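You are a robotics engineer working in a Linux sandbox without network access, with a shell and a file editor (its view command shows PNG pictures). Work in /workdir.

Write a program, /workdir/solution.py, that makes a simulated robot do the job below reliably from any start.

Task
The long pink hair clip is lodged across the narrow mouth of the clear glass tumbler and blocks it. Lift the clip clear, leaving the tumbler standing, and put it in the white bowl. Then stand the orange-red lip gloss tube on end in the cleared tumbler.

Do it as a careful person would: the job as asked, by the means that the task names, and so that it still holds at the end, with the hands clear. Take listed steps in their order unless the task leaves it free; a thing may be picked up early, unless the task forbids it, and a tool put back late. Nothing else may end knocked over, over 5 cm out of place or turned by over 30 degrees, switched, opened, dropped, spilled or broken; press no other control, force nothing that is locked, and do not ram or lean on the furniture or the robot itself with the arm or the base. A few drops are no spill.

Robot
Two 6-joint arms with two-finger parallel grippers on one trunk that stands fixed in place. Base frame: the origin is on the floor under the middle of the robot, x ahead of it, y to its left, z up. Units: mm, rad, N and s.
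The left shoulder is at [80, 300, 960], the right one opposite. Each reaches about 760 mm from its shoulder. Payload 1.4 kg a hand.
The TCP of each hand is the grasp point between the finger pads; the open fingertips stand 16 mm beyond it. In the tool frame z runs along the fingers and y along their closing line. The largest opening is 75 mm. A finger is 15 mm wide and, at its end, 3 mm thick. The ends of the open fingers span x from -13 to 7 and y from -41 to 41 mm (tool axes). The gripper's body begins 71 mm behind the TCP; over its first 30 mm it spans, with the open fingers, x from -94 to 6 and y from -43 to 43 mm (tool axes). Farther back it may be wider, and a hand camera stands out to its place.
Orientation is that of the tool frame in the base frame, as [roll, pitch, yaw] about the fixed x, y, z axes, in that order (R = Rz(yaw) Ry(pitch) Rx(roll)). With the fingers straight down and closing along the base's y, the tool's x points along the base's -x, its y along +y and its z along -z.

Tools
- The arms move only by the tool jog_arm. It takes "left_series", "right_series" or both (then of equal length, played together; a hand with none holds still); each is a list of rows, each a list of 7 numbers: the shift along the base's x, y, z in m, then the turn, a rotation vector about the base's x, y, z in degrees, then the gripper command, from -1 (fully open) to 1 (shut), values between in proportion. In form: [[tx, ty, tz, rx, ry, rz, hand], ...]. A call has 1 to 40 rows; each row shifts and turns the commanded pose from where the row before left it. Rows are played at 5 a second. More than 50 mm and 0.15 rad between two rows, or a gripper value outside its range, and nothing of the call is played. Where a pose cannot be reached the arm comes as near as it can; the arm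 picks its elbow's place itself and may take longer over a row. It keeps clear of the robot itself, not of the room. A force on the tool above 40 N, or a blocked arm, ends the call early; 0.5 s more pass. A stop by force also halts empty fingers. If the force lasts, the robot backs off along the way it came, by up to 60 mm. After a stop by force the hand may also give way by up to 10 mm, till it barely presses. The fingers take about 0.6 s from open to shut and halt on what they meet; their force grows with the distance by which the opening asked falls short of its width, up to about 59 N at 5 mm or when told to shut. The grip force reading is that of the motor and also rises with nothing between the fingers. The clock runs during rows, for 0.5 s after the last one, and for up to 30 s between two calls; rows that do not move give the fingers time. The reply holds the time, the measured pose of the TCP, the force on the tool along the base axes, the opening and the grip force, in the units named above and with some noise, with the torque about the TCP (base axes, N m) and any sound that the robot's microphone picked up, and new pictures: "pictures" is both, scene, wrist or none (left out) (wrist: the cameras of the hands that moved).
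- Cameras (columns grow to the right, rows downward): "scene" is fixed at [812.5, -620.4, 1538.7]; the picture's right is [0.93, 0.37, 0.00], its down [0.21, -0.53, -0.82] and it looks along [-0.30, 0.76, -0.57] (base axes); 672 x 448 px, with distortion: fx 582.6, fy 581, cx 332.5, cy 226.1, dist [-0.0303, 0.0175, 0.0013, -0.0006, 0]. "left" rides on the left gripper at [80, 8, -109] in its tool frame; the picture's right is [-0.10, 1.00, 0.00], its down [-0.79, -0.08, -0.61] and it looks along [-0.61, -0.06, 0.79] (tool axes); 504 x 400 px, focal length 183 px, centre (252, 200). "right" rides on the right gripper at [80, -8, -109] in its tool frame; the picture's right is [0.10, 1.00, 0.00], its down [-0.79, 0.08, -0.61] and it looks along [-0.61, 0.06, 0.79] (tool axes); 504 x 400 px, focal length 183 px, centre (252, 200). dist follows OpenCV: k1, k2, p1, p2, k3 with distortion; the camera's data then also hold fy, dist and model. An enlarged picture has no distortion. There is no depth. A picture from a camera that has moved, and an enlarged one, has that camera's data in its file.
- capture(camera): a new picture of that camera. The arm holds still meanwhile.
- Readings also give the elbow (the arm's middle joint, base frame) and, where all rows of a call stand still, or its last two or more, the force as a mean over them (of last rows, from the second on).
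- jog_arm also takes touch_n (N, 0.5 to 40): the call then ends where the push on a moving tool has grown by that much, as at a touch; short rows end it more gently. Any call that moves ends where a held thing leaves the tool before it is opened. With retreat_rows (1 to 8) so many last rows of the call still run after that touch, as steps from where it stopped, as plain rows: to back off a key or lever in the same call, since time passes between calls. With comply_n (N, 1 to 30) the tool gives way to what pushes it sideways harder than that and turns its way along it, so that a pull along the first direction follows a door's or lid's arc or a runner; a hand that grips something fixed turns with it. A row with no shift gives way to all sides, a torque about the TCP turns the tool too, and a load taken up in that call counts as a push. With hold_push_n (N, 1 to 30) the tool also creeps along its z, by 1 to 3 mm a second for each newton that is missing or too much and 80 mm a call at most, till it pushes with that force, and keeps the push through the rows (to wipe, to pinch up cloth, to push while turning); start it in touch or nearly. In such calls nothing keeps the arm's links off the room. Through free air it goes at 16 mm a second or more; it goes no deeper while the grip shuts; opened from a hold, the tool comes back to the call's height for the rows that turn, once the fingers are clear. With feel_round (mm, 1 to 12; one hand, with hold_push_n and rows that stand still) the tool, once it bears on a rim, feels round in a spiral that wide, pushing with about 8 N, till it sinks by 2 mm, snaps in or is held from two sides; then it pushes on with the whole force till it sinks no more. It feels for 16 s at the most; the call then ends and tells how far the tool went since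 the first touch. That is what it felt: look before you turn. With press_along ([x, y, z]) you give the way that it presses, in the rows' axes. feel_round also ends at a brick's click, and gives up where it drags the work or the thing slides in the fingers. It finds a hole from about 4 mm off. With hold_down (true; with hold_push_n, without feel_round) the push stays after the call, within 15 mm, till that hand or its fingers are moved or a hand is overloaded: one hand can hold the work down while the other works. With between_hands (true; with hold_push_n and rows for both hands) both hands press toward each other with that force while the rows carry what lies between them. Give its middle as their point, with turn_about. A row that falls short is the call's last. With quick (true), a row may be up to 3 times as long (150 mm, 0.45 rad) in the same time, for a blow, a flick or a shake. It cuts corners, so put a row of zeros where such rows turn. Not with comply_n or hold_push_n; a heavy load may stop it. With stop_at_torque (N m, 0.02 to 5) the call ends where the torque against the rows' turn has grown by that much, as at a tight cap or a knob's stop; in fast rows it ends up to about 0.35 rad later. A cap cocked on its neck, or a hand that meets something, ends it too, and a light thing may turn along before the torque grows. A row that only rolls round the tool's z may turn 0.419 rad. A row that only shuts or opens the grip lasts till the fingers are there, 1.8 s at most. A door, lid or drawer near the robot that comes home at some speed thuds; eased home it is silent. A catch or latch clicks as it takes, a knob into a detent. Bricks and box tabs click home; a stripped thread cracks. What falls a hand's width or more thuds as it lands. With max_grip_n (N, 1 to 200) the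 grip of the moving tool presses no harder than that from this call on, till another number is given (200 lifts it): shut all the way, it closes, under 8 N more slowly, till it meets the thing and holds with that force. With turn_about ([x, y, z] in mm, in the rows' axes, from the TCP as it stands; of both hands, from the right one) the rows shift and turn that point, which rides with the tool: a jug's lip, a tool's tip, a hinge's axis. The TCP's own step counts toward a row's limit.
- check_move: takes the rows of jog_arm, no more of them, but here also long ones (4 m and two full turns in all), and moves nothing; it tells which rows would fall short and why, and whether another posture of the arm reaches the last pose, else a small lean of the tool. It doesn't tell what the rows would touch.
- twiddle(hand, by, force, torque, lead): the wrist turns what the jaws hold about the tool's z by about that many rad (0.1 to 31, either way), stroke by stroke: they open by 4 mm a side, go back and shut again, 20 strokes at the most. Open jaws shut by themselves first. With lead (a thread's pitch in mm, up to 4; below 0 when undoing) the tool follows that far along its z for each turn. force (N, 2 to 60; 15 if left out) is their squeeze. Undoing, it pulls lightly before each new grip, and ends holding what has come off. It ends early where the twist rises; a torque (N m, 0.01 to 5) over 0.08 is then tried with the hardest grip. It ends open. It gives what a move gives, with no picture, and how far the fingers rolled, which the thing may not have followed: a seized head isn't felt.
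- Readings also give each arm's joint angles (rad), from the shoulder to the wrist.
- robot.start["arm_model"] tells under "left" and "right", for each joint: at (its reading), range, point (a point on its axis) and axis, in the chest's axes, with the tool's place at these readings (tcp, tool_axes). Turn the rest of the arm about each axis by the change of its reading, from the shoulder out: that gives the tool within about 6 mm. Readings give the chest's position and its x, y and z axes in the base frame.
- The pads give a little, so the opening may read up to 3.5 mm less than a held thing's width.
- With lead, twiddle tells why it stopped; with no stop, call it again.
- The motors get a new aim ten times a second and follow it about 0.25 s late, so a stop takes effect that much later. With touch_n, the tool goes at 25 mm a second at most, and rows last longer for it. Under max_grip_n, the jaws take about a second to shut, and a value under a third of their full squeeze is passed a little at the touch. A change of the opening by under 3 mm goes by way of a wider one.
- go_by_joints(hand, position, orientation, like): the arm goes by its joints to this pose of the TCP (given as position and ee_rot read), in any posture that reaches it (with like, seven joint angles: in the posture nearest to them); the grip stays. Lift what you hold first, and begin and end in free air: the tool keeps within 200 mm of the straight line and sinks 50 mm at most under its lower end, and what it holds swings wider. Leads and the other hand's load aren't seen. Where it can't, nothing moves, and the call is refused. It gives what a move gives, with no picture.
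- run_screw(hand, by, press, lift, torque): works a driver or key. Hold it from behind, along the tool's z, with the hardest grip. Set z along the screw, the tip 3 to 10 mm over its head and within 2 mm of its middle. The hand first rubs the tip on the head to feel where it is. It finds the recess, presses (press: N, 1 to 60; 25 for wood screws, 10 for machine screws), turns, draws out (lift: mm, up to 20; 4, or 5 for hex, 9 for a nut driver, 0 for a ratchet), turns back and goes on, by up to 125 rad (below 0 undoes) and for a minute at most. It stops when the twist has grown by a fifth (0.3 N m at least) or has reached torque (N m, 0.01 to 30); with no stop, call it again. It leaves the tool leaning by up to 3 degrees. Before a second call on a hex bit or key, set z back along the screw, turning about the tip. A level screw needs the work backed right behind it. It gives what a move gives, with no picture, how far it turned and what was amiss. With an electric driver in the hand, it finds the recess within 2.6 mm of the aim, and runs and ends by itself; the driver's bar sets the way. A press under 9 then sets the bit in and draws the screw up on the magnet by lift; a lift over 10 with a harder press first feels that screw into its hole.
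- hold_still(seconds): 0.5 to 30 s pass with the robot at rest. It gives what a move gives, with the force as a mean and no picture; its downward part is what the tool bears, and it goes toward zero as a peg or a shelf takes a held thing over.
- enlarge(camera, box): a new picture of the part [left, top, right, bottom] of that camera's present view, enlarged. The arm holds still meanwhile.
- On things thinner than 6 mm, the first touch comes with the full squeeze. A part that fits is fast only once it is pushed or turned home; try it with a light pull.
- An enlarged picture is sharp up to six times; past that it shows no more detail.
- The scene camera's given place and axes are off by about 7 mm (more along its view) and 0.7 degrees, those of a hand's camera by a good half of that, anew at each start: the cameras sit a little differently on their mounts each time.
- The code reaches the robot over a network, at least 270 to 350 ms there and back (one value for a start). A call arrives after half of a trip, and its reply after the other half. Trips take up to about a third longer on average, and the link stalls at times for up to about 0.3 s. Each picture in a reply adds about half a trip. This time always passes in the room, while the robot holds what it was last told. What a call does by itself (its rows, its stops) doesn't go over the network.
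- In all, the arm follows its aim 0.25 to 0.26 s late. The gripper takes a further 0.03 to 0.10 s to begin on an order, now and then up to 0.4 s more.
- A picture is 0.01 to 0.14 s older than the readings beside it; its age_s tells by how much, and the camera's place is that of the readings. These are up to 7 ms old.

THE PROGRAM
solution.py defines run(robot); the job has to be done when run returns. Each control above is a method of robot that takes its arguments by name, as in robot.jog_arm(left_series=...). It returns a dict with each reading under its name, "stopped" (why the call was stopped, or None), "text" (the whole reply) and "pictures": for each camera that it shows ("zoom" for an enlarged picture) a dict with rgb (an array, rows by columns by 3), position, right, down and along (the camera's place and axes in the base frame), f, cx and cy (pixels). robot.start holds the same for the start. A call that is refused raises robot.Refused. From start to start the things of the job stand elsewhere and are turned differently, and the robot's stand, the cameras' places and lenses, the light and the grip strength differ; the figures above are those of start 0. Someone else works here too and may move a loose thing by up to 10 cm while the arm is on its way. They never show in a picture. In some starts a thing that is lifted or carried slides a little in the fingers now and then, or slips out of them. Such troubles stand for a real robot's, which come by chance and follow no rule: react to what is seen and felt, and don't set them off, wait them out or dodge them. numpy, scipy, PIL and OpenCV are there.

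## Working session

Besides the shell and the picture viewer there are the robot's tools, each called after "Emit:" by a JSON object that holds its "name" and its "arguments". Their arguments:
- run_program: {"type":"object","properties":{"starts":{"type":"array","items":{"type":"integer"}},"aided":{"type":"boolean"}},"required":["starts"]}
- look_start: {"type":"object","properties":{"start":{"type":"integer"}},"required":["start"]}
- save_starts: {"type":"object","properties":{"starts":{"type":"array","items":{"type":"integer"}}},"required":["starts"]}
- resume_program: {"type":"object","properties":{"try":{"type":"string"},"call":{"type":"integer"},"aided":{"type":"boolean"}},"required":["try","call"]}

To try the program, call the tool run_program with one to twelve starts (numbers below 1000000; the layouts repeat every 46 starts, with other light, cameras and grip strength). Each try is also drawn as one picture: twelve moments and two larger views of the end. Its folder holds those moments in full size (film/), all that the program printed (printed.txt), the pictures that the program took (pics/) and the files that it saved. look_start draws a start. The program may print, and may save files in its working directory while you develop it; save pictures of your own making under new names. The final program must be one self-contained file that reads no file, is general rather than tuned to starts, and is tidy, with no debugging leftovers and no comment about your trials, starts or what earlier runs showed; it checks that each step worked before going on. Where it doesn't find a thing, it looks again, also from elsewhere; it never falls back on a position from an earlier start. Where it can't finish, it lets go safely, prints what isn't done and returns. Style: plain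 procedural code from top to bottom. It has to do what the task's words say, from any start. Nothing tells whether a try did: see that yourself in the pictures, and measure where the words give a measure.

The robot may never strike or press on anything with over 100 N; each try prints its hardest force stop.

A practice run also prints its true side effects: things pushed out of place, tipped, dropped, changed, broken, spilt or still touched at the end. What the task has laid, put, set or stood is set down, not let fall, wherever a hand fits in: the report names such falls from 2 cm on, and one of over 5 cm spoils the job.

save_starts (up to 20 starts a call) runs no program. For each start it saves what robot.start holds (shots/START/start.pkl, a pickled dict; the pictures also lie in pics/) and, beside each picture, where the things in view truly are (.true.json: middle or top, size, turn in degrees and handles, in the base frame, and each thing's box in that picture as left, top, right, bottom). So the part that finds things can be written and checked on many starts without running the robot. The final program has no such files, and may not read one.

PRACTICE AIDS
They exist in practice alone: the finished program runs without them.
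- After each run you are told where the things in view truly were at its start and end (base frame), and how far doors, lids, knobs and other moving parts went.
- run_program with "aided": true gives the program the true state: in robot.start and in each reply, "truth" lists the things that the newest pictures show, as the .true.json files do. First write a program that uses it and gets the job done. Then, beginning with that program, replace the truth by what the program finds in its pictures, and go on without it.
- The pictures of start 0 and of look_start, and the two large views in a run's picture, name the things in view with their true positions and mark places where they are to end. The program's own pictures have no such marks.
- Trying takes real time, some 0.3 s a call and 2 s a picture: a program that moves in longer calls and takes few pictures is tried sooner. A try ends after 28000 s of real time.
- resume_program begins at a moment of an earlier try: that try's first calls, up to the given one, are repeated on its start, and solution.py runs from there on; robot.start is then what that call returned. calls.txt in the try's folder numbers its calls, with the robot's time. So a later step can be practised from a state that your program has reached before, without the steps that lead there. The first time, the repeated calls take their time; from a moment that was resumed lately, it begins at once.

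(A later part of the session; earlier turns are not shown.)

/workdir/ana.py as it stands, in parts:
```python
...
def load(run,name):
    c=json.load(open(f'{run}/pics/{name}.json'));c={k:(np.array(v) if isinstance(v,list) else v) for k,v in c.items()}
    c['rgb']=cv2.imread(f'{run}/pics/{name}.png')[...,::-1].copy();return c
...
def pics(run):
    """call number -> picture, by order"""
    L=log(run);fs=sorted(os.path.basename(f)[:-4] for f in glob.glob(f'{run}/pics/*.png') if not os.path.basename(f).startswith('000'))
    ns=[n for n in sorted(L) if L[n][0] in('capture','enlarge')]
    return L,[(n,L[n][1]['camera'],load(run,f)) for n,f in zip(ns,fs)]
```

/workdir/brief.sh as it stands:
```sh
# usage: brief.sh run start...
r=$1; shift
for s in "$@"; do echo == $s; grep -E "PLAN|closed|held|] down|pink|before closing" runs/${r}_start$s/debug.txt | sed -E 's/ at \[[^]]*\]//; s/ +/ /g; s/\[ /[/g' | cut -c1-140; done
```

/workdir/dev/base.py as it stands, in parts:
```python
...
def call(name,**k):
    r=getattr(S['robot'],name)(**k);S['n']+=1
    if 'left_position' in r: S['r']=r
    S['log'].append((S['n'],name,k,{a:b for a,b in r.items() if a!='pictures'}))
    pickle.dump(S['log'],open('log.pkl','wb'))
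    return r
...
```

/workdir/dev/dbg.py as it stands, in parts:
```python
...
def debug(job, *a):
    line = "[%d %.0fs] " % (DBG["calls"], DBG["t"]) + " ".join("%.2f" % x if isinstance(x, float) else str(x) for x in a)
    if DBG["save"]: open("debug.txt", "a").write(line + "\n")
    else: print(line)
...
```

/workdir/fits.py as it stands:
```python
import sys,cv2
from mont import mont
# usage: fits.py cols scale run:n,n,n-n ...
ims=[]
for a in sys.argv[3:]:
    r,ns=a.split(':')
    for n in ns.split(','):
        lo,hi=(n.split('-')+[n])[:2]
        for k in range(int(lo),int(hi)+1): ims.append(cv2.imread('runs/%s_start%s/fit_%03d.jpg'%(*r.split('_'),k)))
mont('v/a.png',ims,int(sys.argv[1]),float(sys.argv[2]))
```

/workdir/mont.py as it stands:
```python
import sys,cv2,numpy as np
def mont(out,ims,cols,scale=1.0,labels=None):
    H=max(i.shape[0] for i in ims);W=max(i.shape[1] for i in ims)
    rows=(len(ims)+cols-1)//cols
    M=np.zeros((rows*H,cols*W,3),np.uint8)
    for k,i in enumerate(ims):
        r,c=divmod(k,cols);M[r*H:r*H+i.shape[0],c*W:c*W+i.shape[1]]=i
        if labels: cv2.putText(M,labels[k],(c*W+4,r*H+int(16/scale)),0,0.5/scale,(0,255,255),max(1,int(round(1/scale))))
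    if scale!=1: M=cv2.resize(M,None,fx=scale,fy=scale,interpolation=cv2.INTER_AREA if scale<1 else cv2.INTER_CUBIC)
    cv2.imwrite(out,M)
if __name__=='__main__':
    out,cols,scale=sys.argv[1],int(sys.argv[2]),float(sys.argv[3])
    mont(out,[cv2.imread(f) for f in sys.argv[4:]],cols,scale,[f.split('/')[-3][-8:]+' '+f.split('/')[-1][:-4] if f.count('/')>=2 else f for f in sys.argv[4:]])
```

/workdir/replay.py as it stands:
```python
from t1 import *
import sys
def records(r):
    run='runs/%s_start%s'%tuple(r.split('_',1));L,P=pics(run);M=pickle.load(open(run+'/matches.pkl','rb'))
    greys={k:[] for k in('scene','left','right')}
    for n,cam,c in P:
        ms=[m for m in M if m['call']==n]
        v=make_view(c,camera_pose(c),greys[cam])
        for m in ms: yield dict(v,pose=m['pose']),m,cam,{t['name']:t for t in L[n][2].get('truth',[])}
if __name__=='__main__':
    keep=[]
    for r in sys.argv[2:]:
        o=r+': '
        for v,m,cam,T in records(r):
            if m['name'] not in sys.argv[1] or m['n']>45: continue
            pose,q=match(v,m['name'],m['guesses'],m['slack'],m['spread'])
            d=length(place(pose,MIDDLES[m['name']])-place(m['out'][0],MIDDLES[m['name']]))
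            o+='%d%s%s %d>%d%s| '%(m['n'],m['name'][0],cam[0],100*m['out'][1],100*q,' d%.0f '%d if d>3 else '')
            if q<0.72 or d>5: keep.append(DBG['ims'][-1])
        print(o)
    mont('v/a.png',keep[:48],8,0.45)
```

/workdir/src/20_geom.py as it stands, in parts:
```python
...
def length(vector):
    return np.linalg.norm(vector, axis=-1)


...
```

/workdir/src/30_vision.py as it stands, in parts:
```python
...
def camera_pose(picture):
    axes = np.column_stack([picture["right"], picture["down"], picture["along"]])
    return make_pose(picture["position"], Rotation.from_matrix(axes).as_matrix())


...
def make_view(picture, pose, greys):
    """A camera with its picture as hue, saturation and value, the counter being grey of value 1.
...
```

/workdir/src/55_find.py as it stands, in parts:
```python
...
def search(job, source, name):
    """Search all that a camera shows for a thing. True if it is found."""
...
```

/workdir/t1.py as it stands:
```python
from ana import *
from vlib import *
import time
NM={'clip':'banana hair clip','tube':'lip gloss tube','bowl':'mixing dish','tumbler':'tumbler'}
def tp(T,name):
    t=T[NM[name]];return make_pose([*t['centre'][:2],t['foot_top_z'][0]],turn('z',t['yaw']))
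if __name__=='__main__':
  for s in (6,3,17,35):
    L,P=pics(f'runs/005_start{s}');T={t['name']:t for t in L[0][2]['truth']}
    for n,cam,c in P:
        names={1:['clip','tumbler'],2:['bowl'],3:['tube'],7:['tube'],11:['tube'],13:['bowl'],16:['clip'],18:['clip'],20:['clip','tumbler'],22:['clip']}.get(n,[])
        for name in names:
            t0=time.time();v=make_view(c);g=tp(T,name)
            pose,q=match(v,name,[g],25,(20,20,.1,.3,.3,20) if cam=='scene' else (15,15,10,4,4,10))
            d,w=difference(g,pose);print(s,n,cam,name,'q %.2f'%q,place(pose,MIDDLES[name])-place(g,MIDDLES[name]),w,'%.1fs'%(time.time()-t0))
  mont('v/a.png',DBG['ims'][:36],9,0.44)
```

```bash
cd /workdir && cat runs/016_start16/debug.txt | cut -c1-170 | tail -32; bash brief.sh 016 0 13; grep -n -B3 -A8 "release cost" runs/016_start0/debug.txt | cut -c1-150 | head -70
```

```text
[15 22s] fit 7 left clip 0.80 at [769. 111. 922.] lean 0.0 err [-6.2 -0.7  0.1] true tilt 0 foot 912.0 dyaw 1
[16 22s] fit 8 left tumbler 0.40 at [767. 116. 867.] lean 0.0 err [-6.8 -0.5  0.7] true tilt 0 foot 820.0
[16 22s] PLAN clip left bowl 20.30 open 67 [13. 22. 19.] tilt 81 side 59 bend 43 | tilt 71 side 23 bend 32 [699. -35. 861.] [42. 40.]
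[18 27s] fit 9 left clip 0.61 at [759. 106. 923.] lean 0.0 err [-16.4  -6.1   1.4] true tilt 0 foot 912.0 dyaw -8
[21 33s]   in [-8.8 14.2 -2. ]
[22 35s]   in [-1.3  0.9 -1. ]
[23 37s]   in [-1.2  2.4 -0.1]
[24 38s]   in [ 0.6 -0.9  0.1]
[25 38s] fit 10 left clip 0.55 at [764. 110. 921.] lean 0.0 err [-11.2  -2.1  -0.9] true tilt 0 foot 912.0 dyaw -5
[26 41s]   in [-3.2  0.3  0.8]
[27 42s]   in [0.5 1.3 0.7]
[28 43s]   in [0.4 0.8 0.5]
[28 43s]   in [0.4 0.8 0.5]
[29 43s] before closing 11 at [764. 110. 921.] lean 0.0 err [-11.2  -2.1  -0.9] true tilt 0 foot 912.0 dyaw -5 off goal [0.8 0.5 0.5] [0.3 0.  0. ]
[30 48s] closed 0.00 44.00
[33 50s] released 12 at [764. 110. 921.] lean 0.0 err [-15.2 -11.1  46.1] true tilt 115 foot 830.0 dyaw -24
[40 62s]    poor fit 13 clip 0.03
[42 62s]    poor fit 15 clip 0.33
[42 62s]    poor fit 17 clip 0.45
[42 62s]    poor fit 18 clip 0.40
[42 62s]    poor fit 19 clip 0.45
[42 62s]    poor fit 20 clip 0.50
[42 62s]    poor fit 22 clip 0.48
[42 62s]    poor fit 23 clip 0.53
[42 62s]    poor fit 24 clip 0.52
[42 62s] fit 27 left clip 0.85 at [764. 120. 877.] lean 118.5 err [-15.5  -1.4   2.4] true tilt 115 foot 830.0 dyaw 1
[43 62s] PLAN none
[45 86s] fit 28 left bowl 0.96 at [692. -25. 841.] lean 0.0 err [-10.3  -8.5  -2.2] true tilt 0 foot 820.0
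[47 90s] fit 29 left clip 0.82 at [762. 119. 876.] lean 118.4 err [-16.8  -1.6   1.2] true tilt 115 foot 830.0 dyaw -0
[48 90s] fit 31 left tumbler 0.77 at [766. 115. 865.] lean 0.0 err [-8.1 -3.1 -0.9] true tilt 0 foot 820.0
[49 90s] fit 32 left clip 0.86 at [762. 120. 876.] lean 118.1 err [-17.4  -0.8   1.2] true tilt 115 foot 830.0 dyaw -1
[50 90s] PLAN none
== 0
[9 7s] PLAN clip left bowl 6.32 open 44 [0. -11. 14.] tilt 65 side 0 bend 37 | tilt 43 side 0 bend 45 [581. -29. 851.] [0. -22.]
[16 26s] PLAN clip left bowl 6.22 open 46 [1. 0. 9.] tilt 56 side -15 bend 38 | tilt 43 side 0 bend 51 [579. -6. 858.] [0. -12.]
[28 44s] before closing 11 lean 0.0 err [4.1 -1. -3.1] true tilt 0 foot 912.0 dyaw -2 off goal [0.6 0.7 -0.5] [-0. -0.1 -0.1]
[29 47s] closed 21.30 23.60
[32 50s] held 15 0.49 w 21.30 moved [-16.3 -0.8 -26.3] [-2. -45.8 -0.6] lean 46.9 err [-7.4 1.2 27.8] true tilt 14 foot 945.0 dyaw 1
[34 52s] held 18 0.40 w 21.30 moved [-0.8 -0.2 -0.1] [-0.7 -1.8 -0.4] lean 48.4 err [-7.1 0.4 28.6] true tilt 14 foot 945.0 dyaw 2
[37 56s] held 21 0.42 w 21.30 moved [-0.1 -0.2 -0.2] [-0.8 -0.3 0.5] lean 48.4 err [-7.1 0.4 28.9] true tilt 14 foot 945.0 dyaw 3
[49 75s] pink share left 0.00 lean 51.2 err [-8.1 -2.2 36.8] true tilt 19 foot 890.0 dyaw 9
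[53 80s] PLAN clip left bowl 6.92 open 44 [0. -11. 14.] tilt 65 side 0 bend 57 | tilt 43 side 0 bend 50 [573. -12. 850.] [0. -22.]
[57 93s] PLAN clip left bowl 7.35 open 42 [1. -11. 8.] tilt 58 side 8 bend 33 | tilt 57 side 0 bend 52 [593. -23. 857.] [0. 12.]
[70 112s] before closing 35 lean 18.1 err [2.4 1.5 -1.8] true tilt 19 foot 889.0 dyaw 0 off goal [3. 0.2 4.6] [-0.3 -1.1 0.2]
[71 115s] closed 20.70 22.80
[76 122s] held 39 0.37 w 20.70 moved [0. 0. 0.] [0. 0. 0.] lean 20.8 err [3.1 -1.3 1.6] true tilt 20 foot 922.0 dyaw 2
[78 124s] held 42 0.54 w 20.70 moved [6.5 -0.8 -13.7] [-0.9 38.7 1.4] lean 23.9 err [-12.5 -11.1 2.2] true tilt 20 foot 922.0 dyaw 1
[82 135s] held 47 0.60 w 20.70 moved [-5.9 1.5 19.1] [1.7 -39.2 -5.6] lean 11.6 err [2.5 -2.2 0.5] true tilt 15 foot 944.0 dyaw 1
[86 140s] held 51 0.52 w 20.70 moved [-0.5 0.5 0.4] [3.6 -0.6 -2. ] lean 15.4 err [3.4 -1.9 -1.2] true tilt 15 foot 911.0 dyaw -1
[100 157s] down 52 lean 19.2 err [4.8 -1.3 -1.2] true tilt 19 foot 846.0 dyaw -1 off goal [1.2 0. -3. ] [-0.1 -0.4 -0.1]
[109 169s] pink share left 0.66 lean 19.2 err [10.4 -0.2 9.8] true tilt 31 foot 824.0 dyaw 12
[110 169s] PLAN tube right None 3.96 open 54 [2. 0. 84.] tilt 60 side -0 bend 42 | tilt 60 side -0 bend 82 [560. -160. 820.] [0. 0.]
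[116 183s] PLAN tube right None 4.02 open 54 [2. 0. 84.] tilt 60 side -0 bend 40 | tilt 60 side -0 bend 82 [560. -160. 820.] [0. 0.]
[129 204s] before closing 59 lean 0.0 err [3.8 0.1 0.3] true tilt 0 foot 820.0 off goal [0. -0.2 -0.6] [0.1 0.1 0. ]
[130 206s] closed 25.00 27.20
[135 213s] held 62 0.95 w 25.00 moved [-1.3 -0.3 -0.6] [0. 0. 0.] lean 0.2 err [3.7 0.3 3.2] true tilt 1 foot 851.0
[138 220s] held 65 0.95 w 25.00 moved [0. 0.1 0.8] [0. 0. 0.] lean 1.5 err [4.9 -2.1 0. ] true tilt 3 foot 901.0
[139 220s] held 66 0.75 w 25.00 moved [0. -0.1 -0.1] [0.3 0.3 -0.5] lean 1.3 err [4.5 -2.3 0. ] true tilt 3 foot 901.0
[149 233s] down 67 lean 0.5 err [4.5 -4.5 -0.7] true tilt 2 foot 820.0 off goal [2.1 0.4 -0.7] [0.1 -0.5 -0.3]
[157 245s] PLAN tube left tumbler 0.64 open 54 [2. -0. 84.] tilt 60 side -0 bend 39 | tilt 60 side -0 bend 48 [722. 283. 832.] [0. 0.]
[162 260s] PLAN tube left tumbler 0.53 open 54 [2. -0. 84.] tilt 60 side -0 bend 36 | tilt 60 side -0 bend 50 [717. 281. 832.] [0. 0.]
[172 274s] before closing 75 lean 0.0 err [7. -3.5 1.8] true tilt 0 foot 820.0 off goal [0.3 -0. 0.8] [0.2 -0. 0. ]
[173 277s] closed 25.90 28.90
[177 282s] held 78 0.95 w 25.90 moved [-0.3 -0.2 0.3] [0. 0. 0.] lean 0.7 err [7.6 -4.3 2.9] true tilt 1 foot 848.0
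[181 292s] held 82 0.97 w 25.90 moved [-0. -0.2 0. ] [0. 0. 0.] lean 1.4 err [10. 1.6 -2. ] true tilt 2 foot 980.0
[182 292s] held 83 0.97 w 25.90 moved [-0. 0. 0.1] [-0. -0.4 0.1] lean 1.8 err [10.4 1.6 -2. ] true tilt 2 foot 980.0
[190 303s] down 84 lean 0.1 err [10.4 -0.2 -1.5] true tilt 1 foot 844.0 off goal [-0.7 1.2 10.9] [0. 0.1 0.3]
[201 320s] pink share scene 0.45 lean 19.2 err [13.8 -0.6 9.8] true tilt 31 foot 824.0 dyaw 12
== 13
[9 6s] PLAN clip left bowl 22.31 open 71 [-13. 21. 20.] tilt 81 side -59 bend 78 | tilt 71 side -23 bend 34 [741. 86. 862.] [-42. 40.]
[16 23s] PLAN clip left bowl 19.04 open 54 [-2. -0. 17.] tilt 53 side -37 bend 32 | tilt 64 side 28 bend 28 [746. 73. 863.] [-28. 22.]
[27 42s] before closing 16 lean 0.0 err [-3.7 -0.4 -0.9] true tilt 0 foot 912.0 dyaw -1 off goal [0.5 -0.8 -0.1] [-0.2 0. -0.3]
[28 45s] closed 21.00 22.70
[31 48s] held 20 0.59 w 20.90 moved [-0.7 -4. 9.3] [-1.1 4.4 1.6] lean 35.0 err [-1.4 3.7 -1.5] true tilt 34 foot 945.0 dyaw 2
[33 50s] held 23 0.71 w 20.90 moved [0.5 -0.4 1.6] [-0.2 1.9 0.6] lean 34.5 err [0. 3.7 -2.5] true tilt 34 foot 945.0 dyaw 1
[37 61s] held 28 0.36 w 20.80 moved [0. 0. 0.] [0. 0. 0.] lean 25.8 err [-2.4 -1.6 -0. ] true tilt 23 foot 915.0 dyaw 0
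[46 72s] down 29 lean 26.9 err [-4. -1. -0.5] true tilt 24 foot 837.0 dyaw -0 off goal [0.4 -0.8 -3.2] [0.1 -0.5 0.1]
[55 83s] pink share left 0.41 lean 26.9 err [2.7 2.9 8.5] true tilt 30 foot 824.0 dyaw -6
[56 83s] PLAN tube right None 3.98 open 53 [1. 1. 84.] tilt 65 side 0 bend 38 | tilt 65 side 0 bend 100 [560. -160. 820.] [0. 0.]
[62 97s] PLAN tube right None 4.83 open 52 [1. 0. 84.] tilt 70 side 0 bend 41 | tilt 70 side 0 bend 44 [592. 160. 820.] [0. 0.]
[73 114s] before closing 36 lean 0.0 err [10. -0.2 1.3] true tilt 0 foot 820.0 off goal [1.2 0.1 -0.2] [0.1 -0.3 -0.1]
[74 116s] closed 26.50 28.50
[78 122s] held 39 0.97 w 26.50 moved [-0.8 0.1 -0.2] [0. 0. 0.] lean 0.1 err [9.1 -0. 3.1] true tilt 0 foot 856.0
[81 129s] held 42 0.97 w 26.50 moved [-0. 0.3 0.1] [0. 0. 0.] lean 2.4 err [7.5 2.2 3.7] true tilt 2 foot 907.0
[82 129s] held 43 0.77 w 26.50 moved [0. 0. -0.1] [-0. 0.4 0.1] lean 2.1 err [7.2 2.1 3.7] true tilt 2 foot 907.0
[85 133s] held 46 0.97 w 26.50 moved [-0. -0.2 0.6] [0. 0. 0.] lean 0.3 err [6.8 2.7 4.2] true tilt 0 foot 877.0
[86 133s] held 47 0.75 w 26.50 moved [-0. -0. 0.] [0. -0.1 -0. ] lean 0.3 err [7.8 2.7 4.2] true tilt 0 foot 877.0
[95 144s] down 48 lean 0.7 err [7.7 4.4 3.4] true tilt 1 foot 820.0 off goal [1.2 1. 3.4] [0.4 -0.5 0. ]
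[104 156s] PLAN tube left tumbler 0.52 open 54 [0. -2. 84.] tilt 60 side 0 bend 70 | tilt 60 side 0 bend 50 [712. 214. 833.] [0. 0.]
[109 171s] PLAN tube left tumbler 0.47 open 54 [0. -2. 84.] tilt 60 side 0 bend 63 | tilt 60 side 0 bend 51 [711. 213. 831.] [0. 0.]
[120 188s] before closing 56 lean 0.0 err [0. 2.4 -2.1] true tilt 0 foot 820.0 off goal [-0. -1.1 0.5] [0.1 -0.1 0.1]
[121 190s] closed 26.00 27.80
[125 196s] held 59 0.98 w 24.80 moved [8.5 -1.3 4. ] [0. 0. 0.] lean 0.6 err [0.4 5.1 -0.5] true tilt 2 foot 841.0
[130 204s] held 65 0.91 w 25.00 moved [-0.1 0.2 -0.5] [0. 0. 0.] lean 2.2 err [2.8 8.8 0.8] true tilt 3 foot 975.0
[131 204s] held 66 0.96 w 25.00 moved [-0. 0.1 0.1] [-0.2 -0.3 0.3] lean 2.7 err [3.2 9.2 0.8] true tilt 3 foot 975.0
[142 218s] down 67 lean 0.3 err [0.4 11.5 -0.4] true tilt 2 foot 838.0 off goal [0. 0.3 7.6] [-0.1 -0.3 -0.1]
[153 234s] pink share scene 0.54 lean 26.9 err [7.7 11.8 8.5] true tilt 30 foot 824.0 dyaw -6
29-[34 52s]    poor fit 17 clip 0.41
30-[34 52s]    poor fit 18 clip 0.41
31-[34 52s] held 18 0.40 w 21.30 moved [-0.8 -0.2 -0.1] [-0.7 -1.8 -0.4] at [713. 286. 986.] lean 48.4 err [-7.1  0.4 28.6] true tilt 14 foot 945.0 dy
32:[34 52s] release cost inf
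33-[37 56s]    poor fit 19 clip 0.42
34-[37 56s]    poor fit 20 clip 0.42
35-[37 56s]    poor fit 21 clip 0.42
36-[37 56s] held 21 0.42 w 21.30 moved [-0.1 -0.2 -0.2] [-0.8 -0.3  0.5] at [713. 286. 986.] lean 48.4 err [-7.1  0.4 28.9] true tilt 14 foot 945.0 dy
37:[37 56s] release cost inf
38-[38 60s]   down 35.00 [ 0.3 -0.5 94.4]
39-[39 61s]   down 35.00 [11.2  0.3 88.3]
40-[43 65s] released 22 at [717. 286. 951.] lean 51.2 err [-8.5 -3.9 36.8] true tilt 19 foot 890.0 dyaw 9
41-[48 75s] fit 23 left bowl 0.99 at [587. -14. 842.] lean 0.0 err [ 0.7 -2.3 -0.8] true tilt 0 foot 820.0
42-[49 75s] pink share left 0.00 at [718. 288. 951.] lean 51.2 err [-8.1 -2.2 36.8] true tilt 19 foot 890.0 dyaw 9
43-[51 80s]    poor fit 24 clip 0.53
44-[53 80s]    poor fit 26 clip 0.32
45-[53 80s]    poor fit 27 clip 0.49
--
71-[78 124s]    poor fit 41 clip 0.39
72-[78 124s]    poor fit 42 clip 0.54
73-[78 124s] held 42 0.54 w 20.70 moved [  6.5  -0.8 -13.7] [-0.9 38.7  1.4] at [713. 280. 949.] lean 23.9 err [-12.5 -11.1   2.2] true tilt 20 foot 9
74:[78 124s] release cost 5.41
75-[80 132s] fit 44 left bowl 0.72 at [589. -15. 844.] lean 0.0 err [ 3.2 -3.3  0.6] true tilt 0 foot 820.0
76-[82 135s]    poor fit 45 clip 0.41
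77-[82 135s]    poor fit 46 clip 0.35
78-[82 135s] held 47 0.60 w 20.70 moved [-5.9  1.5 19.1] [  1.7 -39.2  -5.6] at [595. -20. 963.] lean 11.6 err [ 2.5 -2.2  0.5] true tilt 15 foot 944.
79:[82 135s] release cost 6.29
80-[84 138s] fit 48 left bowl 0.93 at [589. -14. 843.] lean 0.0 err [ 3.  -1.6 -0.3] true tilt 0 foot 820.0
81-[86 140s]    poor fit 49 clip 0.52
82-[86 140s]    poor fit 50 clip 0.51
83-[86 140s]    poor fit 51 clip 0.52
84-[86 140s] held 51 0.52 w 20.70 moved [-0.5  0.5  0.4] [ 3.6 -0.6 -2. ] at [593.  -4. 931.] lean 15.4 err [ 3.4 -1.9 -1.2] true tilt 15 foot 911.0 d
85:[86 140s] release cost 3.65
86-[90 147s]   down 29.47 [ 1.  -0.2 16.9]
87-[91 148s]   down 7.90 [ 0.3 -0.6 12.8]
88-[92 150s]   down 3.81 [-0.1 -0.  14.6]
89-[93 151s]   down 5.60 [ 0.6 -0.1 12.3]
90-[94 152s]   down 3.50 [0.5 1.1 6.8]
91-[95 153s]   down 3.50 [-0.3 -0.8  5.2]
92-[96 154s]   down 3.50 [ 1.5 -0.7  0.3]
93-[97 155s]   down 3.50 [ 1.9 -1.1  0.1]
--
114-[129 204s] before closing 59 at [694. -70. 850.] lean 0.0 err [3.8 0.1 0.3] true tilt 0 foot 820.0 off goal [ 0.  -0.2 -0.6] [0.1 0.1 0. ]
115-[130 206s] closed 25.00 27.20
116-[135 213s] held 62 0.95 w 25.00 moved [-1.3 -0.3 -0.6] [0. 0. 0.] at [694. -71. 884.] lean 0.2 err [3.7 0.3 3.2] true tilt 1 foot 851.0
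117:[135 213s] release cost 3.77
118-[138 220s] held 65 0.95 w 25.00 moved [0.  0.1 0.8] [0. 0. 0.] at [ 563. -161.  932.] lean 1.5 err [ 4.9 -2.1  0. ] true tilt 3 foot 901.0
119-[139 220s] held 66 0.75 w 25.00 moved [ 0.  -0.1 -0.1] [ 0.3  0.3 -0.5] at [ 562. -161.  932.] lean 1.3 err [ 4.5 -2.3  0. ] true tilt 3 foot 901.
120:[139 220s] release cost 3.77
121-[141 226s]   down 28.49 [0.1 0.8 9.1]
122-[142 227s]   down 3.50 [-0.5  0.2  5.7]
123-[143 228s]   down 3.50 [-0.4  1.1  1.4]
124-[144 229s]   down 3.50 [ 1.   2.1 -0.6]
125-[145 230s]   down 3.50 [ 1.6  1.1 -0.9]
126-[146 231s]   down 3.50 [ 1.6  0.7 -0.8]
127-[147 232s]   down 3.50 [ 2.2  0.3 -0.9]
128-[149 233s] down 67 at [ 563. -160.  849.] lean 0.5 err [ 4.5 -4.5 -0.7] true tilt 2 foot 820.0 off goal [ 2.1  0.4 -0.7] [ 0.1 -0.5 -0.3]
--
145-[172 274s] before closing 75 at [ 566. -159.  852.] lean 0.0 err [ 7.  -3.5  1.8] true tilt 0 foot 820.0 off goal [ 0.3 -0.   0.8] [ 0.2 -0.   0. 
146-[173 277s] closed 25.90 28.90
147-[177 282s] held 78 0.95 w 25.90 moved [-0.3 -0.2  0.3] [0. 0. 0.] at [ 566. -159.  881.] lean 0.7 err [ 7.6 -4.3  2.9] true tilt 1 foot 848.0
148:[177 282s] release cost 0.72
149-[179 290s] fit 79 scene tumbler 0.92 at [716. 277. 866.] lean 0.0 err [ 3.7 -5.1 -0. ] true tilt 0 foot 820.0
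150-[181 292s] held 82 0.97 w 25.90 moved [-0.  -0.2  0. ] [0. 0. 0.] at [ 709.  277. 1009.] lean 1.4 err [10.   1.6 -2. ] true tilt 2 foot 980.0
151-[182 292s] held 83 0.97 w 25.90 moved [-0.   0.   0.1] [-0.  -0.4  0.1] at [ 709.  277. 1009.] lean 1.8 err [10.4  1.6 -2. ] true tilt 2 foot 980.
152:[182 292s] release cost 0.84
153-[184 297s]   down 35.00 [ 2.3  1.1 54.9]
154-[185 299s]   down 35.00 [-1.6  2.1 11.7]
155-[186 300s]   down 3.50 [-0.3  0.7 10.9]
156-[187 301s]   down 3.50 [ 0.5 -0.  10.7]
```

```bash
cd /workdir && python3 fits.py 4 0.8 016_16:7,9,10,11 016_0:10,12,13,15 016_0:39,42,47,51; head -14 runs/016_start16/debug.txt | cut -c1-150;  sed -n 20,28p runs/016_start0/debug.txt | cut -c1-150
```

```text
[4 7s] fit 1 scene bowl 0.90 at [701. -20. 844.] lean 0.0 err [-1.3 -3.1  0.6] true tilt 0 foot 820.0
[6 7s] fit 2 scene tube 0.97 at [ 740. -124.  850.] lean 0.0 err [ 0.1 -4.3  0. ] true tilt 0 foot 820.0
[8 7s] fit 3 scene clip 0.97 at [775. 109. 921.] lean 0.0 err [ 0.3 -2.8 -0.8] true tilt 0 foot 912.0 dyaw 1
[9 7s] fit 4 scene tumbler 0.72 at [773. 114. 866.] lean 0.0 err [-0.7 -2.8 -0.2] true tilt 0 foot 820.0
[9 7s] PLAN clip left bowl 20.84 open 67 [13. 22. 19.] tilt 81 side 59 bend 40 | tilt 71 side 23 bend 29 [703. -33. 862.] [42. 40.]
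[11 14s] mount left [  84.9    6.8 -106.3] 0.86
[13 19s] fit 6 left bowl 0.95 at [698. -23. 843.] lean 0.0 err [-3.6 -5.7 -0.5] true tilt 0 foot 820.0
[15 22s] fit 7 left clip 0.80 at [769. 111. 922.] lean 0.0 err [-6.2 -0.7  0.1] true tilt 0 foot 912.0 dyaw 1
[16 22s] fit 8 left tumbler 0.40 at [767. 116. 867.] lean 0.0 err [-6.8 -0.5  0.7] true tilt 0 foot 820.0
[16 22s] PLAN clip left bowl 20.30 open 67 [13. 22. 19.] tilt 81 side 59 bend 43 | tilt 71 side 23 bend 32 [699. -35. 861.] [42. 40.]
[18 27s] fit 9 left clip 0.61 at [759. 106. 923.] lean 0.0 err [-16.4  -6.1   1.4] true tilt 0 foot 912.0 dyaw -8
[21 33s]   in [-8.8 14.2 -2. ]
[22 35s]   in [-1.3  0.9 -1. ]
[23 37s]   in [-1.2  2.4 -0.1]
[27 44s]   in [-0.2  0.4  1. ]
[28 44s] before closing 11 at [724. 284. 919.] lean 0.0 err [ 4.1 -1.  -3.1] true tilt 0 foot 912.0 dyaw -2 off goal [ 0.6  0.7 -0.5] [-0.  -0.1 -0.1]
[29 47s] closed 21.30 23.60
[32 50s]    poor fit 12 clip 0.18
[32 50s]    poor fit 13 clip 0.28
[32 50s]    poor fit 14 clip 0.23
[32 50s]    poor fit 15 clip 0.49
[32 50s] held 15 0.49 w 21.30 moved [-16.3  -0.8 -26.3] [ -2.  -45.8  -0.6] at [713. 286. 985.] lean 46.9 err [-7.4  1.2 27.8] true tilt 14 foot 945.0
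[34 52s]    poor fit 16 clip 0.40
```

View /workdir/v/a.png

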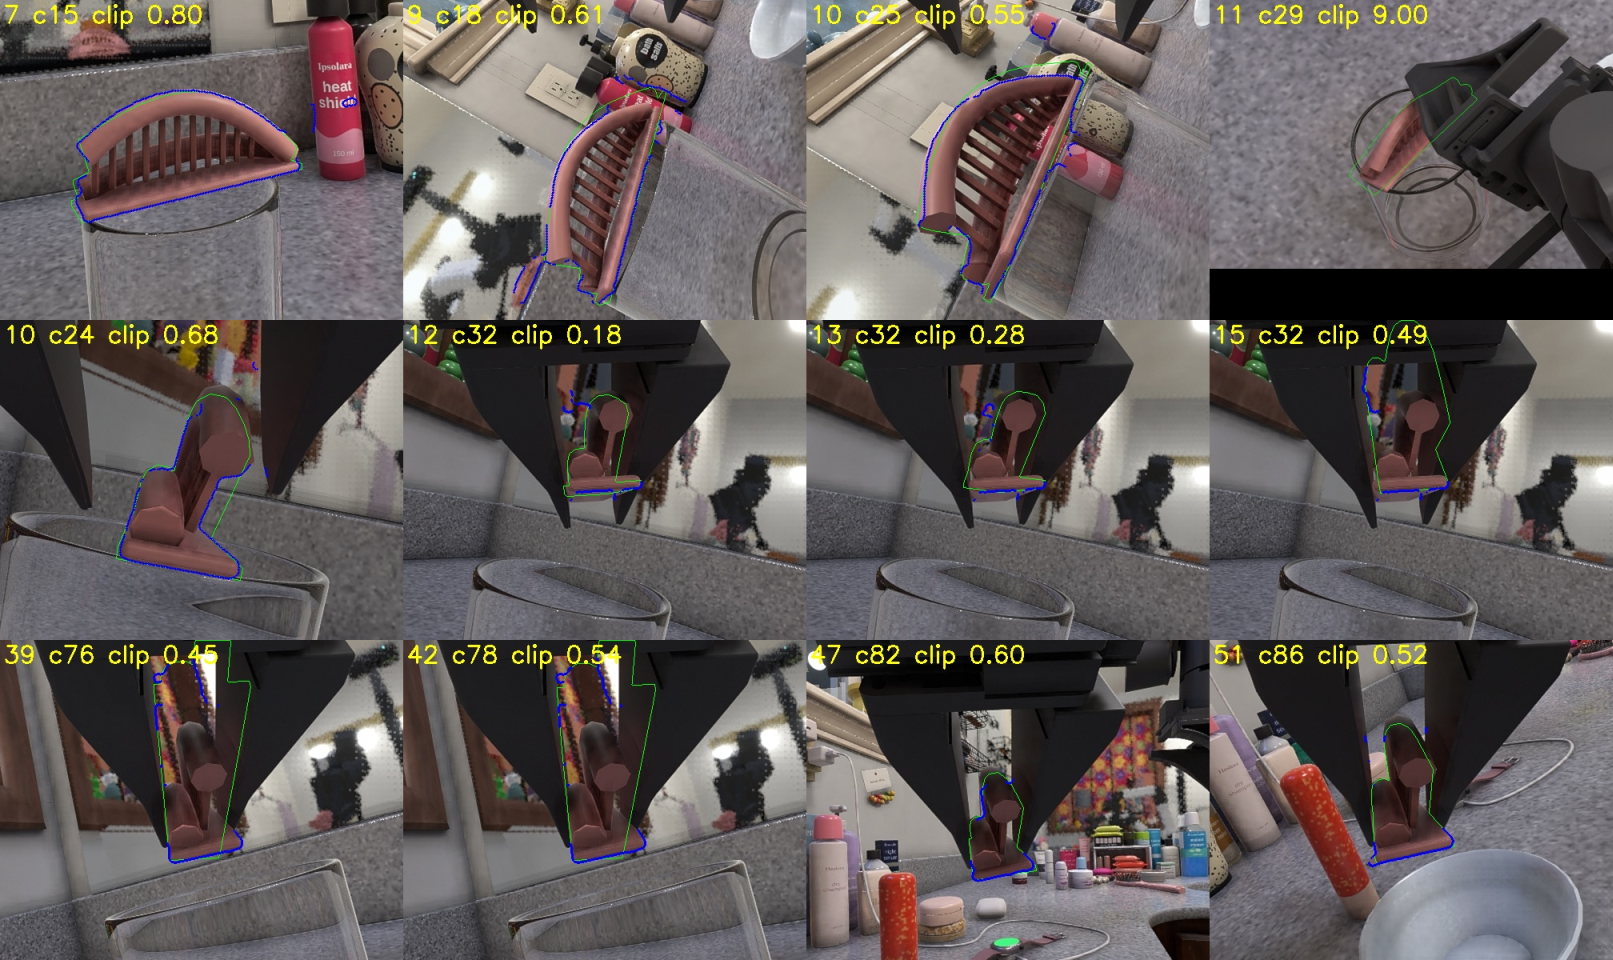

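```bash
cd /workdir && cat replay2.py replay3.py; python3 - <<'EOF'
import glob,re,numpy as np
for f in sorted(glob.glob('runs/0*/debug.txt')):
    name=None
    for l in open(f):
        if 'PLAN' in l and 'none' not in l: name=l.split()[3]
        m=re.search(r'held (\d+) (\S+) w (\S+) moved \[(.*?)\] \[(.*?)\].*lean (\S+)(?: err \[(.*?)\] true tilt (\S+))?',l)
        if m and name=='clip':
            d=np.array(m[4].split(),float);r=np.array(m[5].split(),float)
            if np.linalg.norm(d)>5 or np.linalg.norm(r)>9 or float(m[2])<0.45 or (m[8] and abs(float(m[8])-float(m[6]))>8): print(f[5:-10],m[1],m[2],m[3],d.round(),r.round(),m[6],m[8],np.array((m[7] or '').split(),float).round())
EOF
```

```text
from replay import *
for r in sys.argv[2:]:
    o=r+': '
    for v,m,cam,T in records(r):
        if m['name'] not in sys.argv[1]: continue
        t0=time.time();pose,q=match(v,m['name'],m['guesses'],m['slack'],m['spread']);dt=time.time()-t0
        d=length(place(pose,MIDDLES[m['name']])-place(m['out'][0],MIDDLES[m['name']]))
        if (d>3 or abs(q-m['out'][1])>0.06) and max(q,m['out'][1])>0.28 and m['slack']!=10: o+='%d%s%s %d>%d%s| '%(m['n'],m['name'][0],cam[0],100*m['out'][1],100*q,' d%.0f '%d if d>3 else '')
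        if dt>1.5:o+='(%.1fs)'%dt
    print(o)
from replay import *
keep=[]
for a in sys.argv[1:]:
    r,ns=a.split(':');ns=list(map(int,ns.split(',')))
    for v,m,cam,T in records(r):
        if m['n'] not in ns: continue
        name=m['name'];pose,q=match(v,name,m['guesses'],m['slack'],m['spread']);keep.append(DBG['ims'][-1])
        t=T.get(NM[name]);mid=lambda p:place(p,MIDDLES[name])
        print(r,m['n'],name,'%.2f'%q,'slack',m['slack'],'dist %.0f'%length(mid(m['guesses'][0])-v['pose'][:3,3]),'chg',mid(pose)-mid(m['guesses'][0]),'tip',difference(m['guesses'][0],pose)[1],'err',t and mid(pose)-mid(tp(T,name)))
mont('v/a.png',keep,4,0.66)
009_start1 16 0.59 18.90 [ 5. -0.  3.] [-1.  1. -1.] 1.1 2 [-4. -2. -1.]
009_start6 13 0.59 20.70 [  5.  -0. -17.] [ -0. -26.  -0.] 27.1 0 [-8. -2. 13.]
009_start6 16 0.67 20.70 [-0. -0.  0.] [-1. -2. -1.] 33.7 9 [-9.  0. 14.]
010_start10 18 0.25 20.70 [0. 0. 0.] [0. 0. 0.] 32.5 33 [ 1. -1.  0.]
010_start15 17 0.41 21.00 [-1. -0. -1.] [ 2. -1.  0.] 0.8 1 [10.  0. -2.]
010_start24 17 0.46 22.10 [2. 1. 1.] [ 1. -4. -1.] 36.1 15 [-10.  -3.   5.]
010_start27 14 0.25 20.80 [0. 0. 0.] [0. 0. 0.] 37.0 30 [ 5. -5. -2.]
010_start27 18 0.44 20.80 [16. -1. 11.] [-2. 34. -2.] 47.4 30 [ 1. -6. -1.]
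010_start27 22 0.67 20.80 [18. -0.  8.] [ 1. 83. -0.] 114.3 45 [ -1.   0. -14.]
010_start27 27 0.48 20.80 [-15.   1.   1.] [ 0.  3. -2.] 91.7 86 [ 5. -7.  1.]
010_start32 14 0.42 21.10 [ 3. -1.  1.] [-3. -0.  5.] 38.5 22 [ 0.  3. -2.]
010_start38 14 0.94 21.20 [13. -0. 21.] [ 1. -3.  2.] 3.0 1 [3. 3. 2.]
011_start13 22 0.83 20.90 [-1. -0. 10.] [-1.  6. -0.] 19.0 19 [-1.  1. -3.]
011_start27 20 0.42 21.20 [ 16.  -1. -23.] [ 0. 10. -1.] 17.4 2 [-28. -14.  -2.]
011_start27 24 0.25 21.20 [0. 0. 0.] [0. 0. 0.] 32.2 29 [-25.  10.  13.]
011_start27 27 0.41 20.70 [-5. -1. -0.] [ -1. -27.   3.] 5.5 18 [-21.   8.  14.]
011_start27 32 0.42 20.70 [-8. -0.  2.] [ 1. -7.  3.] 7.5 27 [-10.   5.  18.]
011_start27 36 0.25 20.70 [0. 0. 0.] [0. 0. 0.] 11.6 32 [-11.  -0.  21.]
011_start29 17 0.44 22.50 [ 2. -0. -0.] [ 0. -4. -2.] 29.7 4 [-12. -14.   3.]
011_start38 18 0.41 21.00 [5. 0. 0.] [-2. -3. -0.] 51.5 48 [ 4.  2. -0.]
011_start38 26 0.25 21.00 [0. 0. 0.] [0. 0. 0.] 48.9 48 [2. 4. 2.]
012_start57 18 0.54 21.00 [ 1. -0.  0.] [-2. -0.  2.] 11.7 1 [-2. 10.  1.]
012_start57 25 0.41 20.80 [ 0. -1.  0.] [-1.  1.  0.] 36.5 38 [-0.  9.  1.]
012_start60 22 0.74 21.00 [16.  1. 19.] [  1. -55.  -1.] 76.4 66 [-7.  3. -2.]
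012_start60 25 0.75 20.90 [-2. -0. -1.] [-0.  8.  1.] 38.7 30 [14.  1.  9.]
012_start63 22 0.54 20.80 [21.  0. -4.] [-1. -2. -1.] 25.7 46 [-15.  -2.   0.]
012_start64 15 0.63 21.40 [ 0. -4.  1.] [-13.   1.  10.] 1.8 0 [ 4.  6. -1.]
012_start64 30 0.40 20.90 [ 2. -0. -0.] [-0. -0.  1.] 31.0 32 [10. -1.  0.]
012_start65 18 0.43 21.30 [-2.  2. -1.] [-0. -1. -1.] 1.2 1 [-5.  3.  1.]
012_start69 15 0.76 20.90 [11. -0.  9.] [  1. -36.  -1.] 36.7 36 [-1. -6. -1.]
012_start72 15 0.66 21.30 [-0.  1.  1.] [ -1. -11.  -1.] 32.7 27 [ 1.  0. -2.]
012_start74 25 0.57 20.70 [ 8.  0. 20.] [-1. -8.  0.] 39.9 79 [ 31. -13.   0.]
013_start11 15 0.65 19.90 [11. -0. 11.] [  0. -13.   1.] 20.3 21 [ 2.  9. -3.]
013_start11 80 0.47 16.40 [-1. -2. 13.] [  5. -17.  -3.] 112.3 126 [-12.  -3.  21.]
013_start11 113 0.25 32.90 [0. 0. 0.] [0. 0. 0.] 130.3 141 [-11.   8.   1.]
013_start17 20 0.70 20.80 [9. 2. 7.] [  3. -36.  -2.] 35.5 34 [ 0. -6. -3.]
013_start18 15 0.52 21.30 [ 1. -3.  1.] [-12.  -1.  11.] 1.5 0 [ 2. -3. -1.]
013_start19 22 0.40 20.60 [ 1. -0. -1.] [ 0.  1. -0.] 25.6 25 [-2. -2.  1.]
013_start22 18 0.70 21.30 [ 8. -1.  4.] [ -3. -22.   1.] 23.1 24 [-9.  7. -1.]
013_start22 43 0.76 21.00 [-2. -1. -2.] [ 2. -6.  1.] 87.1 105 [-36.   6.  19.]
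013_start22 46 0.74 21.00 [-0. -0. -0.] [-0. -0. -0.] 87.7 105 [-36.   6.  20.]
013_start22 50 0.72 21.00 [ 0. -0. 13.] [-0. -0.  1.] 90.2 106 [-14.  16.   9.]
014_start11 15 0.57 21.30 [-1. -3.  1.] [-12.   2.  10.] 1.1 1 [-0.  6. -1.]
014_start11 30 0.59 21.00 [-0.  1. -0.] [-2. -1. -1.] 14.4 1 [-2.  8. -0.]
014_start11 33 0.45 21.00 [-1.  0. -1.] [-1. -1.  0.] 13.5 1 [-2.  8.  0.]
014_start11 37 0.32 20.80 [0. 0. 0.] [0. 0. 0.] 37.0 44 [0. 5. 2.]
014_start11 41 0.35 20.80 [0. 0. 0.] [0. 0. 0.] 30.6 31 [1. 8. 2.]
014_start14 38 0.25 22.10 [0. 0. 0.] [0. 0. 0.] 87.4 87 [-20.  -6.   3.]
014_start14 42 0.25 21.10 [0. 0. 0.] [0. 0. 0.] 42.2 41 [-32.   7.   3.]
014_start17 21 0.67 20.90 [6. 2. 8.] [  3. -12.  -4.] 11.3 17 [ 1. -7. -5.]
014_start18 15 0.66 21.20 [ 4. -3.  6.] [-13.  -2.  10.] 2.2 0 [ 2. -2.  0.]
014_start19 22 0.44 20.40 [ 1. -0. -1.] [ 0.  1. -0.] 25.2 24 [-3. -2.  1.]
014_start20 15 0.62 20.80 [ 7. -0.  3.] [ -0. -11.   0.] 11.4 17 [10. -6.  0.]
014_start28 22 0.67 21.00 [6. 1. 6.] [-3. -7. -1.] 7.6 17 [15.  0. -3.]
015_start17 41 0.27 37.90 [0. 0. 0.] [0. 0. 0.] 107.1 112 [-12. -14.   1.]
015_start18 15 0.52 21.60 [-1. -3. -1.] [-14.  -2.   9.] 2.3 0 [ 3. -1. -1.]
015_start18 22 0.44 21.60 [ 1.  0. -1.] [0. 2. 1.] 32.8 32 [ 3. -4.  0.]
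015_start26 17 0.70 20.90 [4. 0. 2.] [ -1. -13.  -0.] 33.5 29 [-1.  4.  2.]
015_start26 42 0.28 22.20 [0. 0. 0.] [0. 0. 0.] 97.7 111 [-18.  16.  -3.]
015_start26 45 0.27 22.20 [0. 0. 0.] [0. 0. 0.] 97.7 111 [-18.  16.  -3.]
015_start26 49 0.25 22.10 [0. 0. 0.] [0. 0. 0.] 49.3 70 [-12.  -1.  11.]
015_start30 20 0.52 20.80 [ 0. -2.  0.] [-14.   3.  10.] 1.1 5 [ 5. -0. -4.]
015_start30 28 0.47 20.90 [ 3. -1. 18.] [ 0. -9.  0.] 24.6 45 [18. -3. -7.]
015_start33 20 0.58 21.30 [-1. -3.  7.] [-27.   4.   6.] 5.2 24 [2. 7. 8.]
015_start33 23 0.65 21.30 [-0. -0.  1.] [ 2.  2. -0.] 7.1 24 [3. 7. 7.]
015_start33 27 0.65 21.30 [-1. -0.  1.] [ 2. -1.  0.] 27.5 11 [9. 5. 9.]
016_start0 15 0.49 21.30 [-16.  -1. -26.] [ -2. -46.  -1.] 46.9 14 [-7.  1. 28.]
016_start0 18 0.40 21.30 [-1. -0. -0.] [-1. -2. -0.] 48.4 14 [-7.  0. 29.]
016_start0 21 0.42 21.30 [-0. -0. -0.] [-1. -0.  0.] 48.4 14 [-7.  0. 29.]
016_start0 39 0.37 20.70 [0. 0. 0.] [0. 0. 0.] 20.8 20 [ 3. -1.  2.]
016_start0 42 0.54 20.70 [  6.  -1. -14.] [-1. 39.  1.] 23.9 20 [-12. -11.   2.]
016_start0 47 0.60 20.70 [-6.  2. 19.] [  2. -39.  -6.] 11.6 15 [ 2. -2.  0.]
016_start10 14 0.60 18.90 [4. 2. 4.] [-0.  0.  0.] 0.9 1 [-1. -1. -5.]
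016_start10 18 0.34 18.20 [0. 0. 0.] [0. 0. 0.] 32.3 32 [-0. -1. -1.]
016_start13 20 0.59 20.90 [-1. -4.  9.] [-1.  4.  2.] 35.0 34 [-1.  4. -2.]
016_start13 28 0.36 20.80 [0. 0. 0.] [0. 0. 0.] 25.8 23 [-2. -2. -0.]
016_start24 19 0.68 22.10 [ 2.  0. 11.] [ 30.  -1. -12.] 4.9 13 [-6. -6. -2.]
016_start35 15 0.42 21.20 [0. 0. 0.] [0. 0. 0.] 7.4 6 [-8.  6. -1.]
016_start35 18 0.40 21.20 [0. 0. 0.] [0. 0. 0.] 7.5 6 [-8.  6. -0.]
016_start37 22 0.56 20.60 [ 0. -1.  0.] [-1. -6.  1.] 28.4 20 [-5.  4.  4.]
016_start39 30 0.60 20.80 [  1.   1. -15.] [  0. -23.  -1.] 54.9 25 [-11.  13.  13.]
016_start9 30 0.48 20.70 [ 1.  0. -2.] [-0.  1.  2.] 38.8 30 [-9.  1.  3.]
```

```bash
cd /workdir && cat replay.py; python3 - <<'EOF'
import pickle,glob
L=pickle.load(open('runs/016_start0/log.pkl','rb'))
for t in L[32][3]['truth'][:3]: print(t)
print(len(glob.glob('runs/*/matches.pkl')))
EOF
du -sh runs; df -h . | tail -1; free -g | head -2
```

```text
from t1 import *
import sys
def records(r):
    run='runs/%s_start%s'%tuple(r.split('_',1));L,P=pics(run);M=pickle.load(open(run+'/matches.pkl','rb'))
    greys={k:[] for k in('scene','left','right')}
    for n,cam,c in P:
        ms=[m for m in M if m['call']==n]
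        v=make_view(c,camera_pose(c),greys[cam])
        for m in ms: yield dict(v,pose=m['pose']),m,cam,{t['name']:t for t in L[n][2].get('truth',[])}
if __name__=='__main__':
    keep=[]
    for r in sys.argv[2:]:
        o=r+': '
        for v,m,cam,T in records(r):
            if m['name'] not in sys.argv[1] or m['n']>45: continue
            pose,q=match(v,m['name'],m['guesses'],m['slack'],m['spread'])
            d=length(place(pose,MIDDLES[m['name']])-place(m['out'][0],MIDDLES[m['name']]))
            o+='%d%s%s %d>%d%s| '%(m['n'],m['name'][0],cam[0],100*m['out'][1],100*q,' d%.0f '%d if d>3 else '')
            if q<0.72 or d>5: keep.append(DBG['ims'][-1])
        print(o)
    mont('v/a.png',keep[:48],8,0.45)
{'name': 'banana hair clip', 'centre': [720.0, 285.0, 957.0], 'size': [22.0, 92.0, 19.0], 'yaw': -57.0, 'tilt': 14, 'foot_top_z': [945.0, 970.0]}
{'name': 'mixing dish', 'centre': [586.0, -12.0, 843.0], 'size': [104.0, 101.0, 46.0], 'yaw': -167.0, 'tilt': 0, 'foot_top_z': [820.0, 866.0]}
{'name': 'lip gloss tube', 'centre': [690.0, -70.0, 850.0], 'size': [27.0, 27.0, 60.0], 'yaw': -180.0, 'tilt': 0, 'foot_top_z': [820.0, 880.0]}
76
1.9G	runs
/dev/vda        252G  3.4G   78G   5% /
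               total        used        free      shared  buff/cache   available
Mem:               3           0           3           0           0           3
```

```bash
cd /workdir && cat ana.py | head -40; cat > mkset.py <<'EOF'
from replay import *
import os
out=[]
for f in sorted(glob.glob('runs/*/matches.pkl')):
    run=os.path.dirname(f);L,P=pics(run);M=pickle.load(open(f,'rb'))
    greys={k:[] for k in('scene','left','right')}
    for n,cam,c in P:
        ms=[m for m in M if m['call']==n and m['name']=='clip']
        v=make_view(c,camera_pose(c),greys[cam])
        if not ms: continue
        T={t['name']:t for t in L[n][2].get('truth',[])}
        if NM['clip'] not in T: continue
        grey=np.mean(greys[cam],0) if greys[cam] else None
        pic={k:c[k] for k in c if k!='rgb'};pic['png']=cv2.imencode('.png',np.asarray(c['rgb']))[1]
        rd=[l[2] for l in L[:n+1] if 'left_position' in l[2]][-1]
        out.append(dict(run=run[5:].replace('start',''),n=ms[-1]['n'],cam=cam,pic=pic,grey=grey,ms=ms,T=T,reading={k:x for k,x in rd.items() if k.startswith(cam)}))
pickle.dump(out,open('clipset.pkl','wb'))
from collections import Counter
print(len(out),Counter((o['cam']=='scene',round(o['ms'][0]['slack']),length(o['ms'][0]['pose'][:3,3])<200) for o in out))
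EOF
python3 mkset.py; ls -la clipset.pkl
```

```text
import numpy as np,cv2,json,pickle
from scipy.spatial.transform import Rotation as Rot
from mont import mont
def load(run,name):
    c=json.load(open(f'{run}/pics/{name}.json'));c={k:(np.array(v) if isinstance(v,list) else v) for k,v in c.items()}
    c['rgb']=cv2.imread(f'{run}/pics/{name}.png')[...,::-1].copy();return c
def log(run): return {n:(name,k,r) for n,name,k,r in pickle.load(open(f'{run}/log.pkl','rb'))}
def pose_at(L,n,h):
    while h+'_position' not in L[n][2]: n-=1
    r=L[n][2];return np.array(r[h+'_position']),Rot.from_euler('xyz',r[h+'_ee_rot']).as_matrix()
def proj(c,P):
    d=np.array(P,float)-c['position'];z=d@c['along']
    return np.stack([c['cx']+c['f']*(d@c['right'])/z,c['cy']+c['f']*(d@c['down'])/z],-1)
import glob,os
def pics(run):
    """call number -> picture, by order"""
    L=log(run);fs=sorted(os.path.basename(f)[:-4] for f in glob.glob(f'{run}/pics/*.png') if not os.path.basename(f).startswith('000'))
    ns=[n for n in sorted(L) if L[n][0] in('capture','enlarge')]
    return L,[(n,L[n][1]['camera'],load(run,f)) for n,f in zip(ns,fs)]Traceback (most recent call last):
  File "/workdir/mkset.py", line 15, in <module>
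    rd=[l[2] for l in L[:n+1] if 'left_position' in l[2]][-1]
                      ~^^^^^^
KeyError: slice(None, 9, None)
ls: cannot access 'clipset.pkl': No such file or directory
```

```bash
cd /workdir && sed -i "s/rd=\[l\[2\] for l in L\[:n+1\] if 'left_position' in l\[2\]\]\[-1\]/rd=[L[i][2] for i in range(n+1) if i in L and 'left_position' in L[i][2]][-1]/" mkset.py && python3 mkset.py; ls -la clipset.pkl
```

```text
724 Counter({(False, 12, np.True_): 204, (False, 28, np.False_): 175, (False, 20, np.False_): 104, (False, 8, np.False_): 99, (True, 75, np.False_): 81, (False, 75, np.False_): 31, (False, 8, np.True_): 15, (False, 30, np.False_): 8, (False, 55, np.False_): 7})
-rw-r--r-- 1 agent agent 241640101 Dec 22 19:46 clipset.pkl
```

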